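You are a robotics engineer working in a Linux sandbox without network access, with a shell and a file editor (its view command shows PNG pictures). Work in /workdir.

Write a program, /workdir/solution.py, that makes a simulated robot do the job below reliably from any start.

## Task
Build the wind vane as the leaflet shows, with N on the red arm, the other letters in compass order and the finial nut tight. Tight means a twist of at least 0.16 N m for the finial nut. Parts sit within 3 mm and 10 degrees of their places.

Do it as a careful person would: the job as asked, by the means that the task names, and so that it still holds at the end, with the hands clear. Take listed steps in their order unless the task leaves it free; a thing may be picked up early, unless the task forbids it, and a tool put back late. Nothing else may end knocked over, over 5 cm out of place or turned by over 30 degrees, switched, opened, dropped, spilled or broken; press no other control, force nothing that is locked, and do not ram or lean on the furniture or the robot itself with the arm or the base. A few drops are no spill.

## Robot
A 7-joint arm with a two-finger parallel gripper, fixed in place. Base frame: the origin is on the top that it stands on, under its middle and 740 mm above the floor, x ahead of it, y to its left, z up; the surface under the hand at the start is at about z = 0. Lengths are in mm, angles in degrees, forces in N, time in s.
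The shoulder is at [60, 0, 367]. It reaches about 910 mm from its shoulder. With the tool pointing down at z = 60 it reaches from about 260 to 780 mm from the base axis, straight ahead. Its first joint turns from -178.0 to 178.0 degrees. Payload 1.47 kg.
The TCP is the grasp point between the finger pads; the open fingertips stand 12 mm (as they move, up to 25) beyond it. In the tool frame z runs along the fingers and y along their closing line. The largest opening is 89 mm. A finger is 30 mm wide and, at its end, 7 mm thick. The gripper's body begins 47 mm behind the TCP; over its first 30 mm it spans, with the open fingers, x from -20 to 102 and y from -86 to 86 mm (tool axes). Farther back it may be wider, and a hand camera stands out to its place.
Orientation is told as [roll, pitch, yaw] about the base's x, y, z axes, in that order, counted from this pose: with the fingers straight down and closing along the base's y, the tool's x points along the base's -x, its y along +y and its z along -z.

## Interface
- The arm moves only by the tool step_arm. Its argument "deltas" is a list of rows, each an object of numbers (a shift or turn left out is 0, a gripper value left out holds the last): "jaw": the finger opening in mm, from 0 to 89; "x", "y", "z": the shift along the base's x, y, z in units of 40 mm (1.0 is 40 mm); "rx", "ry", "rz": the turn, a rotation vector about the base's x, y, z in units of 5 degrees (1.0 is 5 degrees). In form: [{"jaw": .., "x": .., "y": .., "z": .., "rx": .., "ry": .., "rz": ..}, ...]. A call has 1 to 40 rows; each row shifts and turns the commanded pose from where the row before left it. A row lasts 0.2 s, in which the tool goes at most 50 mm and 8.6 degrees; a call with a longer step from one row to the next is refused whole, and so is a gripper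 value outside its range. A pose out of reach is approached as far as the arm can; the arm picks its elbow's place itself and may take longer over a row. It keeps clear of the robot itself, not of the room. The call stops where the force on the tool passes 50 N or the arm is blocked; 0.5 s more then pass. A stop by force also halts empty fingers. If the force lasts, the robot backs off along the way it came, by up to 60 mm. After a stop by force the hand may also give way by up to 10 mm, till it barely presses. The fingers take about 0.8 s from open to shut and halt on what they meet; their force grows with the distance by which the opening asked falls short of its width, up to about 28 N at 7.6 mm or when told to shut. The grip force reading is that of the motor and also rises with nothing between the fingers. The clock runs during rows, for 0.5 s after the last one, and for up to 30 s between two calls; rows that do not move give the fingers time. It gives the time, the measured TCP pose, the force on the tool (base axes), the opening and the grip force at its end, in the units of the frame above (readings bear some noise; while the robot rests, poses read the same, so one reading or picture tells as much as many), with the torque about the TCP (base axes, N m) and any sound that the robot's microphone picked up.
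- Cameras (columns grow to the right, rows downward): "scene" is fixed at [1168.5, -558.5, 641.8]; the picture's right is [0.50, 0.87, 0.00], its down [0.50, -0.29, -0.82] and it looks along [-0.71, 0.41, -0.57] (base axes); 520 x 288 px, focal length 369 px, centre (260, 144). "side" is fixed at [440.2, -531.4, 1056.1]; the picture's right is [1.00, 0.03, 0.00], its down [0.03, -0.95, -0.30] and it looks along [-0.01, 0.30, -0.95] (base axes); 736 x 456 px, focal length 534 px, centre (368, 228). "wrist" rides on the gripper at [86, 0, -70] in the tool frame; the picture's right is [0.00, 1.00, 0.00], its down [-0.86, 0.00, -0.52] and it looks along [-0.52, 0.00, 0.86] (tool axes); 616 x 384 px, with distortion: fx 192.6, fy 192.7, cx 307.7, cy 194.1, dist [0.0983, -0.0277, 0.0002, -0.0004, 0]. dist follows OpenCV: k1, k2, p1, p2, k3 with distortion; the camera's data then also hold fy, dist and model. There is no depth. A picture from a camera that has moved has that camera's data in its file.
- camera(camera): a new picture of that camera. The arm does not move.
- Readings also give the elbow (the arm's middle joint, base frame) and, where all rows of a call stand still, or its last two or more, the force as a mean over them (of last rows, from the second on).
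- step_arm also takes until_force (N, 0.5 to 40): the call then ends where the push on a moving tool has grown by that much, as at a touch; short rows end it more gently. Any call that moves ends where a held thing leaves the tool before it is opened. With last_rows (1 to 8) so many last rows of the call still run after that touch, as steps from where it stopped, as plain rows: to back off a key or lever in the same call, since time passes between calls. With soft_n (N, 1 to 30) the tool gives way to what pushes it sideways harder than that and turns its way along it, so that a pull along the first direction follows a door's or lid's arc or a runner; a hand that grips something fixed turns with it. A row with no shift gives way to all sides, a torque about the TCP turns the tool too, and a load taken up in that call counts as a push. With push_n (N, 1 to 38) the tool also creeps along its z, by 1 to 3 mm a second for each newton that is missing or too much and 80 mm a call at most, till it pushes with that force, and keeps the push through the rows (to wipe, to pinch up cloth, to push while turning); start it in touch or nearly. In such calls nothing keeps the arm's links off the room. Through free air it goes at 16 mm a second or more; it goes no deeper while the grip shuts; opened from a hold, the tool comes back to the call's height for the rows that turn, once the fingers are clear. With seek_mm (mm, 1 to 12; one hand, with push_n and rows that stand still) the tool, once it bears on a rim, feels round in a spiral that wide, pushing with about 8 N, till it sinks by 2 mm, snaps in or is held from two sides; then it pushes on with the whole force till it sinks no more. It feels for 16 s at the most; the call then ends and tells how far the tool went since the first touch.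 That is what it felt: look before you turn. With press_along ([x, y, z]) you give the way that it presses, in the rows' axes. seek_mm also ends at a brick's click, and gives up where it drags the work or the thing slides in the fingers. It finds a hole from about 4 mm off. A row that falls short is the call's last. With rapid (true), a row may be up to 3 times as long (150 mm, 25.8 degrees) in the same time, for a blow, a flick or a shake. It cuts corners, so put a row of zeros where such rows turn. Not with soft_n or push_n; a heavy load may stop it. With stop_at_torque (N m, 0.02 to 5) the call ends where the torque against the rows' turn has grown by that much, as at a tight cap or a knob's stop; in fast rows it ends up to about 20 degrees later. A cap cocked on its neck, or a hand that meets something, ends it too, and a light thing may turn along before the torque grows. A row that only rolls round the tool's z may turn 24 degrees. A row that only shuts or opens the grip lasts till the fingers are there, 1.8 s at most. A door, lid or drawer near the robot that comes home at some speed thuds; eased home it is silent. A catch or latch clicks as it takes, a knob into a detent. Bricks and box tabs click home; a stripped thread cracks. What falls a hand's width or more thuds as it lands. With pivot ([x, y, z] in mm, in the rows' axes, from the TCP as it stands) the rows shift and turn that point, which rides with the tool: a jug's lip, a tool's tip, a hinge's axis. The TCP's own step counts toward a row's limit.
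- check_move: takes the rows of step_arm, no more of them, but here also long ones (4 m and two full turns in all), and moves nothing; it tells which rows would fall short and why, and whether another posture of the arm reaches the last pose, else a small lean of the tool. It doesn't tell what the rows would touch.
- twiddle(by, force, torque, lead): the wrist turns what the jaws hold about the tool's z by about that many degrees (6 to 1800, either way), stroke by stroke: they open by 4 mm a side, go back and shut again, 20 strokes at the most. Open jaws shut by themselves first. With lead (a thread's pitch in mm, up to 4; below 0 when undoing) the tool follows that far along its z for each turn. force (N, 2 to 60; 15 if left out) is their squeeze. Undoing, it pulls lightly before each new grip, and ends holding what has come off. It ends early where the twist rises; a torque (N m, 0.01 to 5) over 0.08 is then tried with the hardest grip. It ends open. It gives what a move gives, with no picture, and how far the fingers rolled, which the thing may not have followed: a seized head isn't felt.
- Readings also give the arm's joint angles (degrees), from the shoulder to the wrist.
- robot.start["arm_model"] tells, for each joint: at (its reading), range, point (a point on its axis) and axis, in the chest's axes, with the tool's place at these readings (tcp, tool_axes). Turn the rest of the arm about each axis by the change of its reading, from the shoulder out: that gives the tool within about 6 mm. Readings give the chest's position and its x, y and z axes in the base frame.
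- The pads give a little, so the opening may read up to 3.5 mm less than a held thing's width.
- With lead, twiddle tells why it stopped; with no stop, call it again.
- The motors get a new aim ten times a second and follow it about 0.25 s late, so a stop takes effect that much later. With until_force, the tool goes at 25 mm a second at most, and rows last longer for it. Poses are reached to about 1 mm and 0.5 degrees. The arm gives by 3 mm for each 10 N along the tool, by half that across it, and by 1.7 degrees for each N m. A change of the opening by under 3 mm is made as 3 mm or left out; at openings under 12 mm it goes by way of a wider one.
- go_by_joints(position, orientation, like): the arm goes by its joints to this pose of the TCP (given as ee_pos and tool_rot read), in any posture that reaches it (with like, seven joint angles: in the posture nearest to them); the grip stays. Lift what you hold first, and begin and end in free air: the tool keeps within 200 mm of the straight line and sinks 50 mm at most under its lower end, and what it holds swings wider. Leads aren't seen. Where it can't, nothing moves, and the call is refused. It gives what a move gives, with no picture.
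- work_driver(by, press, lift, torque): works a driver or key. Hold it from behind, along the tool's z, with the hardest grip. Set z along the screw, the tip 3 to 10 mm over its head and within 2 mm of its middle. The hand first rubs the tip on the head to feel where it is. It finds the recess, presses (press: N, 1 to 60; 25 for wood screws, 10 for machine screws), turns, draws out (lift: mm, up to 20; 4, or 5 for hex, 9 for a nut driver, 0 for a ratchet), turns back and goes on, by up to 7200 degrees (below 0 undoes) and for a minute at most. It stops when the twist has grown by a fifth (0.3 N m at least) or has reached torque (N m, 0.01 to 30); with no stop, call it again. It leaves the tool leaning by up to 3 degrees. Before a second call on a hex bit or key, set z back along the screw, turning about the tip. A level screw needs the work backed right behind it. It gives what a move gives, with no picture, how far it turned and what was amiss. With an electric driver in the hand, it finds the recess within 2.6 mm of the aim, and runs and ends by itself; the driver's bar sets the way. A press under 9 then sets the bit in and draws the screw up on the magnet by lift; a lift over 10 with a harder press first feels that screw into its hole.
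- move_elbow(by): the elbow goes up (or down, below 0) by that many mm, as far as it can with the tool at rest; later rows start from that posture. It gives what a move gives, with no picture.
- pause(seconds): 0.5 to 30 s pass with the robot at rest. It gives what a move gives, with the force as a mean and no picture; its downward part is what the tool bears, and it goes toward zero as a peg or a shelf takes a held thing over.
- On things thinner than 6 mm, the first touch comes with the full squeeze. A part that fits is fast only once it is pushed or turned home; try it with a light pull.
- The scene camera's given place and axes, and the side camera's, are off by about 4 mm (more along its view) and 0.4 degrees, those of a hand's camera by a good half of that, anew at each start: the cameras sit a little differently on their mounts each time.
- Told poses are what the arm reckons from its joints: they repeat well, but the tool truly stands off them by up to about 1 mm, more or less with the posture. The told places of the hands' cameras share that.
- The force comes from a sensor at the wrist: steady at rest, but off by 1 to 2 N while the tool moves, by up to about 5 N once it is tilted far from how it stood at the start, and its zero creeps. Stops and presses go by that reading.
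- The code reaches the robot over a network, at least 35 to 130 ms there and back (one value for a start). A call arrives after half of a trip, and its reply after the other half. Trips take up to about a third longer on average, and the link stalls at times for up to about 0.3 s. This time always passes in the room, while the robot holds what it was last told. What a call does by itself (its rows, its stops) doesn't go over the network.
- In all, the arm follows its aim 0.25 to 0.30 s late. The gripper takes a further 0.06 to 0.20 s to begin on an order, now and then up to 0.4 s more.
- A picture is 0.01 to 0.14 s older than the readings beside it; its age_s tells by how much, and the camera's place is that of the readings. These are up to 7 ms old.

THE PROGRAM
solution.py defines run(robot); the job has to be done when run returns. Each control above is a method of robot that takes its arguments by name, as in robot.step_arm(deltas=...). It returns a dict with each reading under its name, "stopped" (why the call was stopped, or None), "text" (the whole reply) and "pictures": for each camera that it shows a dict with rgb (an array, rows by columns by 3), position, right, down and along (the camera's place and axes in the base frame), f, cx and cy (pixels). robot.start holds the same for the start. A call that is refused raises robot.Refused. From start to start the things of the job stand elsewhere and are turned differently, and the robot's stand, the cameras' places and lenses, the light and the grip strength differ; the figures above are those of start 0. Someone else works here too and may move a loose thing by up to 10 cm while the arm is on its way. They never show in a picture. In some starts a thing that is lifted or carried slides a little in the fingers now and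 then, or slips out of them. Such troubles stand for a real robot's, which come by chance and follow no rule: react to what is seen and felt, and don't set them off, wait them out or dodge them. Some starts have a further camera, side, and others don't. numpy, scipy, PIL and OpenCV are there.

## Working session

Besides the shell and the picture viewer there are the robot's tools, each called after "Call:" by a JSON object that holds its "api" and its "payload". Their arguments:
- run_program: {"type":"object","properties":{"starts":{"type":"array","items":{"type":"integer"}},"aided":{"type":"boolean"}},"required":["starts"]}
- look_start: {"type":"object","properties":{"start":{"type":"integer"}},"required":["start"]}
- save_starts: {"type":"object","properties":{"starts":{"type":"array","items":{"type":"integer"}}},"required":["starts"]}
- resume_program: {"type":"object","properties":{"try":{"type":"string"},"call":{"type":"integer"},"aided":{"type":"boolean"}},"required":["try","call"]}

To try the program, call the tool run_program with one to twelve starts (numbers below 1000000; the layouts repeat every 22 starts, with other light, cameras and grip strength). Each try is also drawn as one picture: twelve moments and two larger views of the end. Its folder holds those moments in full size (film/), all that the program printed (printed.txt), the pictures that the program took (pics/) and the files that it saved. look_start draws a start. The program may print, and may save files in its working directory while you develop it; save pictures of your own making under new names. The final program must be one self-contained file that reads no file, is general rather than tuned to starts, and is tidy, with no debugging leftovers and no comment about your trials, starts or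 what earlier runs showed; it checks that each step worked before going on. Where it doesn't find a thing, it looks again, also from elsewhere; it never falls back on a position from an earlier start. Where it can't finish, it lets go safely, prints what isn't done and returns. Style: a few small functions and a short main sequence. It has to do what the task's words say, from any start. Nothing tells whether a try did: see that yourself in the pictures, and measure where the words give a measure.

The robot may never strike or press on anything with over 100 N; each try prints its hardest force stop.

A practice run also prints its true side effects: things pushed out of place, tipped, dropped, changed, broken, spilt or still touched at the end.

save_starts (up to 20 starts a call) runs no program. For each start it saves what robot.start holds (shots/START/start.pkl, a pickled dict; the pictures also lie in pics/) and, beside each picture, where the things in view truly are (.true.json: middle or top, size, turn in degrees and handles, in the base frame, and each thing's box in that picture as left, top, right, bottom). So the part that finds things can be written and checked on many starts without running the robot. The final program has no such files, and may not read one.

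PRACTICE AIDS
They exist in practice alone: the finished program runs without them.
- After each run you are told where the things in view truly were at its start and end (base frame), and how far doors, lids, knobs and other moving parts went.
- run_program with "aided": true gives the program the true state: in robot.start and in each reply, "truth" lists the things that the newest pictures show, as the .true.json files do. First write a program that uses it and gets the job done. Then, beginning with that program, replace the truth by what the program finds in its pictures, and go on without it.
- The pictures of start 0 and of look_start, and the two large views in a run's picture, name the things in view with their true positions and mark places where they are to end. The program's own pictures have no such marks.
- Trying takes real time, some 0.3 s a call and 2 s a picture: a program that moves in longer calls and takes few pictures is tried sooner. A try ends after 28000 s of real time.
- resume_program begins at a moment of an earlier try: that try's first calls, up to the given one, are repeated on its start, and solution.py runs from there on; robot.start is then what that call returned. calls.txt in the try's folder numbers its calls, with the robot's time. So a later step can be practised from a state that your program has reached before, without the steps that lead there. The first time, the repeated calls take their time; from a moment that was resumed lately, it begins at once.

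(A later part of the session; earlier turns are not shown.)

View /tmp/a.png

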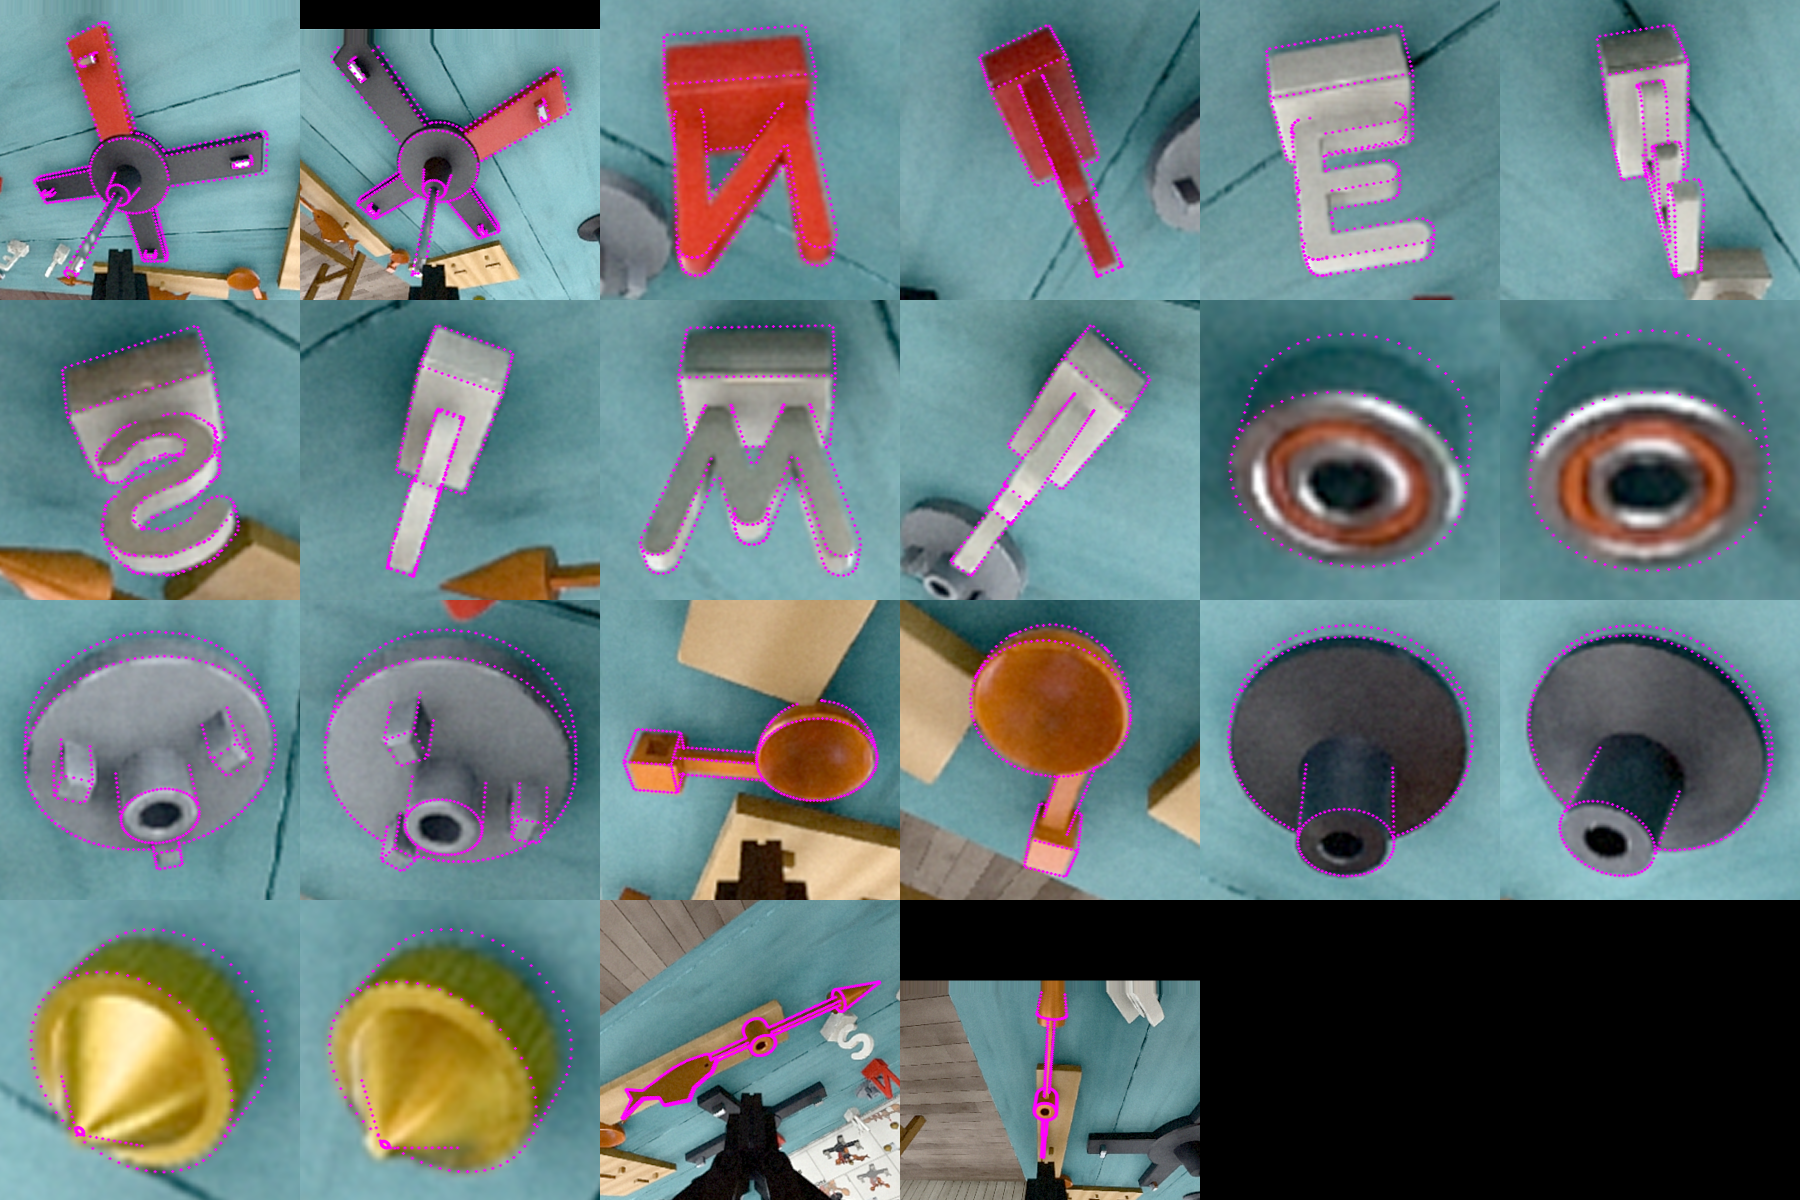

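```bash
cd /workdir && free -m && ls && wc -l src/*.py dev/*.py
```

```text
               total        used        free      shared  buff/cache   available
Mem:            3984         242        3831          13          69        3742
Swap:              0           0           0
dev
pics
runs
shots
solution.py
src
start0
   92 src/00_head.py
   87 src/10_shapes.py
  182 src/20_reach.py
  102 src/30_grips.py
   23 src/35_seats.py
   60 src/40_arm.py
   24 src/45_viewpoints.py
  171 src/50_fit.py
   21 dev/an1.py
   49 dev/base.py
   36 dev/c1.py
   27 dev/data.py
   74 dev/e1.py
   53 dev/kin.py
    1 dev/layouts.py
    7 dev/lib.py
   18 dev/ovl.py
  106 dev/p1.py
   20 dev/p2.py
   19 dev/pcommon.py
   31 dev/shape.py
   17 dev/sheet.py
    6 dev/truth.py
   17 dev/truthpose.py
   22 dev/vis.py
 1265 total
```

```bash
cd /workdir && cat src/00_head.py src/10_shapes.py src/20_reach.py
```

```text
"""Builds the wind vane of the leaflet.

Every thing on the bench has a model made of convex pieces, which is fitted to the hand
camera's pictures. Grasps and paths are planned against these models. Each part is looked at,
picked, looked at in the hand, felt onto its seat and looked at again. Lengths are in mm,
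angles in degrees; a pose is a 4 x 4 matrix in the base frame.
"""
from collections import namedtuple
from contextlib import suppress
from functools import cache, cached_property
from itertools import product

import cv2
import numpy as np
from scipy.sparse.csgraph import dijkstra
from scipy.spatial import ConvexHull, cKDTree
from scipy.spatial.transform import Rotation

X, Y, Z = np.eye(3)
inverse, norm = np.linalg.inv, np.linalg.norm
RANDOM = np.random.default_rng(1)


class Trouble(Exception):
    """A step did not work out."""


# ---------------------------------------------------------------- poses

def unit(v):
    return v / (norm(v, axis=-1, keepdims=True) + 1e-12)


def spin(axis, degrees):
    """Rotation matrices about the x, y or z axis (0, 1, 2)."""
    angle = np.radians(degrees)
    i, j = (axis + 1) % 3, (axis + 2) % 3
    R = np.zeros(np.shape(angle) + (3, 3))
    R[..., axis, axis] = 1
    R[..., i, i] = R[..., j, j] = np.cos(angle)
    R[..., j, i], R[..., i, j] = np.sin(angle), -np.sin(angle)
    return R


def pose(at=(0, 0, 0), R=np.eye(3)):
    T = np.zeros(np.broadcast_shapes(np.shape(at)[:-1], R.shape[:-2]) + (4, 4))
    T[..., :3, :3], T[..., :3, 3], T[..., 3, 3] = R, at, 1
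    return T


def yawed(degrees):
    return pose(R=spin(2, degrees))


def shifted(T, by):
    return pose(by) @ T


def backed(tool, by):
    return tool @ pose(-by * Z)


def apply(T, points):
    return points @ T[..., :3, :3].swapaxes(-1, -2) + T[..., None, :3, 3]


def turn_matrix(vector):
    return Rotation.from_rotvec(vector, degrees=True).as_matrix()


def turn_between(A, B):
    """The rotation vector, in base axes, that turns pose A into pose B."""
    return Rotation.from_matrix(B[..., :3, :3] @ A[..., :3, :3].swapaxes(-1, -2)).as_rotvec(degrees=True)


def gap(A, B):
    """Distance and angle between two poses."""
    return norm(A[..., :3, 3] - B[..., :3, 3], axis=-1), norm(turn_between(A, B), axis=-1)


def heading(v):
    return np.degrees(np.arctan2(v[1], v[0]))


def between(A, B, step, turn):
    """Evenly spaced poses from A (left out) to B."""
    count = int(np.ceil(max(*np.divide(gap(A, B), (step, turn)), 1)))
    shift, vector = B[:3, 3] - A[:3, 3], turn_between(A, B)
    return [pose(A[:3, 3] + t * shift, turn_matrix(t * vector) @ A[:3, :3])
            for t in np.arange(1, count + 1) / count]


# ---------------------------------------------------------------- models of the things

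def box(x, y, z):
    return np.array(list(product(x, y, z)), float)


def lathe(*rings, sides=32):
    """A round solid about z from (radius, height) rings."""
    angles = np.arange(sides) * 2 * np.pi / sides
    return np.array([(r * np.cos(a), r * np.sin(a), z) for r, z in rings for a in angles])


def plate(outline, thickness):
    """A flat piece with its outline in x and z."""
    return np.array([(x, y * thickness / 2, z) for x, z in outline for y in (-1, 1)])


def strokes(*lines):
    """The pen strokes of a letter, with its foot."""
    nib = lathe((3, 0), sides=10)[:, :2]
    return [box((-15, 15), (-9, 9), (0, 16))] + [
        plate(np.vstack([nib + a, nib + b]), 5.5) for line in lines for a, b in zip(line, line[1:])]


def skin(piece, spacing):
    """Points all over the surface of a convex piece."""
    points = []
    for corners in piece[ConvexHull(piece, qhull_options='QJ').simplices]:
        sides = norm(np.roll(corners, 1, 0) - np.roll(corners, 2, 0), axis=1)
        a, b, c = corners[np.argsort(sides)]
        u, v = np.meshgrid(*[np.linspace(0, 1, int(1.5 * s / spacing) + 2) for s in (sides.max(), sides.min())])
        points.append(a + u.reshape(-1, 1) * (b - a + v.reshape(-1, 1) * (c - b)))
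    return thinned(np.vstack(points), spacing)


def thinned(points, spacing):
    return points[np.unique(np.round(points / spacing) @ [1, 1e3, 1e6], return_index=True)[1]]


PEG_RADIUS, TAB_RADIUS, ARM_TOP, MAST_FOOT, MAST_TOP = 18, 105, 14, 50, 146
PEG_ANGLES = (30, 150, 270)
TABS = {'N': (0, 1), 'E': (1, 0), 'S': (0, -1), 'W': (-1, 0)}
S_LINE = [(9.6 * np.cos(a), 7.8 + 7.8 * np.sin(a)) for a in np.radians(np.linspace(25, 245, 7))]
S_LINE = np.vstack([S_LINE, np.negative(S_LINE)[::-1]]) + (0, 34.5)
PEGS = [(box((-3, 3), (-3, 3), (8, 19)) + PEG_RADIUS * X) @ spin(2, a).T for a in PEG_ANGLES]
CUP = lathe((17.8, -7.5), *[(17.8 * np.cos(a), 17.8 * np.sin(a) - 6)
                            for a in np.radians([0, 15, 30, 45, 60, 75, 88])], sides=24)
PIECES = {
    'N': strokes([(-11, 18), (-11, 51), (11, 18), (11, 51)]),
    'E': strokes([(10, 51), (-9, 51), (-9, 19), (10, 19)], [(-9, 35), (6, 35)]),
    'S': strokes(S_LINE),
    'W': strokes([(-15.5, 51), (-7.8, 18), (0, 44.5), (7.8, 18), (15.5, 51)]),
    'bearing': [lathe((13, 0), (13, 10))],
    'hub': [lathe((27, 0), (27, 8)), lathe((8, 8), (8, 22)), *PEGS],
    'scoop': [box((-7.5, 7.5), (-7.5, 7.5), (0, 14)), box((7, 42), (-2.5, 2.5), (4, 12)),
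              CUP @ spin(0, -90).T + (52, 0, 19)],
    'cover': [lathe((27, 0), (27, 4), (11, 8)), lathe((9.6, 8), (9.6, 30))],
    'vane': [lathe((10, 0), (10, 22)), box((-42, 68), (-2, 2), (8, 14)),
             lathe((9, 68), (0.5, 101), sides=16) @ spin(1, 90).T + 11 * Z,
             plate([(-36, 12), (-45, 4.5), (-62, 2), (-75, 3), (-88, 7), (-104, 13), (-104, 20.5),
                    (-89, 27), (-60, 32), (-44, 25)], 2),
             plate([(-89, 27), (-85, 36), (-65, 41), (-60, 32)], 2),
             plate([(-104, 13), (-121, 3), (-114, 17), (-104, 20.5)], 2),
             plate([(-104, 13), (-114, 17), (-121, 31), (-104, 20.5)], 2)],
    'nut': [lathe((14, 4), (14, 16)), lathe((8.5, 0), (8.5, 4)), lathe((10, 16), (0.5, 28))],
    'cross': [box((-123, 123), (-16, 16), (0, ARM_TOP)), box((-16, 16), (-123, 123), (0, ARM_TOP)),
              lathe((42, 0), (42, 18)), lathe((15, 18), (11, MAST_FOOT)),
              lathe((4, MAST_FOOT), (4, MAST_TOP), sides=12),
              *[box((-6.5, 6.5), (-2.5, 2.5), (ARM_TOP, 24)) + np.multiply((*way, 0), TAB_RADIUS)
                for way in TABS.values()]],
    'board': [box((-55, 55), (-90, 90), (0, 12))],
    'rest': [box((-100, 100), (-20, 20), (0, 12)), lathe((4, 12), (4, 24), sides=8)],
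    'leaflet': [np.array([(x, y + back, z) for x in (-210, 210) for y, z in ((-96, 2), (90, 264))
                          for back in (0, 3)], float)],
}




def kind(name):
    return name.split()[0]


@cache
def surface(name):
    size = np.ptp(np.vstack(PIECES[kind(name)]), axis=0)
    return np.vstack([skin(piece, max(2, np.median(size) / 40)) for piece in PIECES[kind(name)]])


# ---------------------------------------------------------------- the robot's shape and reach

SHOULDER = np.array([60, 0, 367.])
UPPER, FORE, HAND = np.array([(52.5, 0, 293), (-77.5, 0, 342.5), (-76, 0, 246.8)])
JOINT_MIN = np.array([-168, -100, -168, 36, -168, -88, -168])
JOINT_MAX = np.array([168, 100, 168, 174, 168, 135, 168])
DOWN = np.diag([-1., 1, -1])
STAND = np.vstack([skin(piece, 8) for piece in (
    box((-148, 143), (-138, 223), (62, 108)), lathe((115, 0), (115, 70)),
    lathe((75, 100), (75, 420)) + (60, 0, 0), lathe((50, 100), (50, 900)) + (-110, 175, 0))])


def frames(q):
    """The poses of the seven joints in the postures q; the last is the tool's."""
    R, at, found = np.eye(3), SHOULDER, []
    for i, link in enumerate((0 * Z, 0 * Z, 0 * Z, UPPER, FORE, 0 * Z, HAND)):
        at = at + R @ link
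        R = R @ spin(2 - i % 2, q[..., i] + 180 * (i == 6))
        found.append(pose(at, R))
    return np.stack(found, -3)


def postures(tool):
    """Postures that reach a pose, for many angles of the last joint."""
    q7 = np.arange(JOINT_MIN[6], JOINT_MAX[6], 3.)
    R6 = tool[:3, :3] @ spin(2, 180 - q7)
    span = tool[:3, 3] - R6 @ HAND - SHOULDER
    bend = ((span ** 2).sum(1) - UPPER @ UPPER - FORE @ FORE) / (2 * norm(UPPER) * norm(FORE))
    q4 = np.degrees(np.arccos(np.clip(bend, -1, 1)) + np.arccos(unit(UPPER) @ unit(FORE)))
    sin, _, cos = unit(spin(1, -q4) @ UPPER + FORE).T[..., None]
    u, y6 = unit(span), R6[:, :, 1]
    rise = (u * y6).sum(1, keepdims=True)
    across = unit(y6 - u * rise)
    share = -cos / sin * rise / np.sqrt(np.maximum(1 - rise ** 2, 1e-9))
    found = []
    for side, flip in product((1, -1), (1, -1)):
        aside = side * np.sqrt(np.clip(1 - share ** 2, 0, 1)) * np.cross(u, across)
        z4 = cos * u + sin * (share * across + aside)
        x4 = (u - cos * z4) / sin
        R4 = np.stack([x4, np.cross(z4, x4), z4], -1)
        R3, W = R4 @ spin(1, -q4), R4.swapaxes(1, 2) @ R6
        q1, q3 = np.arctan2(flip * R3[:, 1, 2], flip * R3[:, 0, 2]), np.arctan2(flip * R3[:, 2, 1], -flip * R3[:, 2, 0])
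        q5, q6 = np.arctan2(-W[:, 0, 1], W[:, 1, 1]), np.arctan2(-W[:, 2, 0], W[:, 2, 2])
        q2 = flip * np.arccos(np.clip(R3[:, 2, 2], -1, 1))
        q = np.column_stack([*np.degrees([q1, q2, q3]), q4, *np.degrees([q5, q6]), q7])
        found.append(q[(abs(bend) < 1) & (abs(share[:, 0]) < 1) & (slack(q) > 0)])
    return np.vstack(found)


def slack(q):
    """How far the joints are from their limits."""
    return np.minimum(q - JOINT_MIN, JOINT_MAX - q).min(-1)


def in_reach(tools):
    x, y, z = np.moveaxis(apply(inverse(tools), SHOULDER[None])[..., 0, :], -1, 0)
    return np.hypot(np.hypot(x, y) + HAND[0], z + HAND[2]) < 640


def track(q, goal):
    """The postures that q turn into when the tool goes to a goal nearby with the least motion."""
    for _ in range(3):
        F = frames(q)
        axes = np.stack([F[:, i, :3, 2 - i % 2] for i in range(7)], 1)
        J = np.dstack([np.cross(axes, F[:, 6:, :3, 3] - F[:, :, :3, 3]), 300 * axes])
        miss = np.hstack([goal[..., :3, 3] - F[:, 6, :3, 3], 300 * np.radians(turn_between(F[:, 6], goal))])
        q = q + np.degrees(J @ np.linalg.solve(J.swapaxes(1, 2) @ J + 25 * np.eye(6), miss[..., None]))[..., 0]
    return q


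def tip(opening):
    """How far the fingertips stand beyond the TCP."""
    return np.sqrt(55 ** 2 - (opening / 2 - 9) ** 2) - 29.6


def balls(x, y, z, radius):
    return np.array([(*at, radius) for at in product(x, y, z)], float)


BODY = np.vstack([
    balls((-4, 4), (-32, -16, 0, 16, 32), [-67], 20), balls([0], (-16, 16), (-105, -130, -155, -180), 42),
    balls([-44], [0], (-100, -115), 22), balls([90], [0], [-83], 30), balls([60], [0], [-108], 22)])
LINKS = {2: np.vstack([balls([0], [0], [190], 68), balls([52], (-35, 35), [293], 70)]),
         3: np.vstack([balls([-77], [0], (40, 90, 140), 58), balls([-30], [-65], (0, 40, 80), 58)]),
         4: np.vstack([balls([0], [0], (-165, -125, -40, 0), 54), balls([0], [-55], (-110, -70, -30, 5), 52)]),
         6: balls([0], [0], (-215, -250, -280), 52)}


@cache
def hand_balls(opening):
    """The hand as balls in the tool's frame: rows of x, y, z and radius."""
    side, end, both = opening / 2, tip(opening), np.array([-1, 1])
    return np.vstack([
        BODY, balls(np.linspace(-12.5, 12.5, 6), both * (side + 3.5), end - 3.5 - 5 * np.arange(8), 3.5),
        balls((-3, 3), both * (side + 6.5), end - 17.5 - 7 * np.arange(5), 6.5),
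        balls([0], both * (side + 20), [end - 56], 15), balls([0], both * (0.7 * side + 41), (end - 68, end - 85), 15)])


def load_balls(name, held):
    points = thinned(apply(held, surface(name)), 7)
    return np.column_stack([points, np.full(len(points), 2)])


class Space:
    """The free room among some things, above a floor."""

    def __init__(self, things, floor=0, stand=STAND):
        self.tree = cKDTree(np.vstack([stand, *[apply(T, surface(name)) for name, T in things.items()]]))
        self.floor = floor

    def room(self, poses, shape):
        """The gap round a shape of balls, for each of its poses; it is told up to 20 mm."""
        gaps = np.full(poses.shape[:-2], 20.)
        for group in filter(len, (shape[shape[:, 3] < 10], shape[shape[:, 3] >= 10])):
            centres = apply(poses, group[:, :3])
            near = self.tree.query(centres, distance_upper_bound=group[:, 3].max() + 20)[0]
            gaps = np.minimum(gaps, (np.minimum(near, centres[..., 2] - self.floor) - group[:, 3]).min(-1))
        return gaps

    def arm_room(self, q):
        F = frames(q)
        upper_arm = apply(F[..., 2, :, :], LINKS[2][:, :3])[..., None, :]
        body = apply(F[..., 6, :, :], BODY[::3, :3])[..., None, :, :]
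        return np.min([norm(upper_arm - body, axis=-1).min((-1, -2)) - 140,
                       *[self.room(F[..., i, :, :], shape) for i, shape in LINKS.items()]], 0)

    def whole_room(self, q, shape):
        return np.minimum(self.arm_room(q), self.room(frames(q)[..., 6, :, :], shape))

    def ways(self, *path):
        """The postures from which the arm can follow a path, and how awkward each one is."""
        first = q = postures(path[0])
        ease = slack(q)
        for A, B in zip(path, path[1:] + path[-1:]):
            for goal in between(A, B, 30, 10) if len(q) else ():
                q = track(q, goal)
                ease = np.where(gap(frames(q)[:, 6], goal)[0] < 0.5, np.minimum(ease, slack(q)), 0)
            good = (ease > 0) & (self.arm_room(q) > 10)
            first, q, ease = first[good], q[good], ease[good]
        good = self.arm_room(first) > 10
        first, ease = first[good], ease[good]
        return first, 6 * np.maximum(20 - ease, 0) + 1.5 * np.maximum(abs(first[:, 1]) - 70, 0)


def joint_steps(a, b, degrees):
    """Evenly spaced postures from a (left out) to b."""
    count = int((abs(b - a) * (1, 1, 1, 1, 0.7, 0.7, 0.5)).max() / degrees) + 1
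    return np.linspace(a, b, count + 1)[1:]


def route(space, shape, start, goals, awkward):
    """Postures that lead from start to one of the goals by free, straight moves of the joints."""
    if not len(goals):
        raise Trouble('out of reach')
    weights = np.array([1.2, 1.5, 1, 1, 0.7, 0.7, 0.4])
    best = np.argsort(norm((goals - start) * weights, axis=1) + awkward)[:36:3]
    layers = [np.vstack([start, goals[best]])]
    for _ in range(5):
        layers.append(track(layers[-1], shifted(frames(layers[-1])[:, 6], 45 * Z)))
    mixed = layers[3][0] + RANDOM.random((300, 1)) * (RANDOM.choice(layers[3][1:], 300) - layers[3][0])
    vias = np.vstack([*layers[1:], mixed + RANDOM.normal(0, 22, mixed.shape)])
    nodes = np.vstack([layers[0], vias[(slack(vias) > -5) & (space.whole_room(vias, shape) > 18)]])
    margin = np.minimum(space.whole_room(nodes, shape) - 1.5, 12)
    lengths = norm((nodes[:, None] - nodes) * weights, axis=2) + 20
    checked = set()
    for _ in range(400):
        far, before = dijkstra(lengths, indices=0, return_predecessors=True)
        path = [1 + np.argmin(far[1:1 + len(best)] + awkward[best])]
        if np.isinf(far[path[0]]):
            break
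        while path[0]:
            path.insert(0, before[path[0]])
        for a, b in set(zip(path, path[1:])) - checked:
            checked.add((a, b))
            steps = joint_steps(nodes[a], nodes[b], 1.2)
            if any((space.whole_room(part, shape) < min(margin[[a, b]])).any() for part in (steps[::-6], steps)):
                lengths[a, b] = 0
        if lengths[path[:-1], path[1:]].all():
            return nodes[path]
    raise Trouble('no free way for the arm')
```

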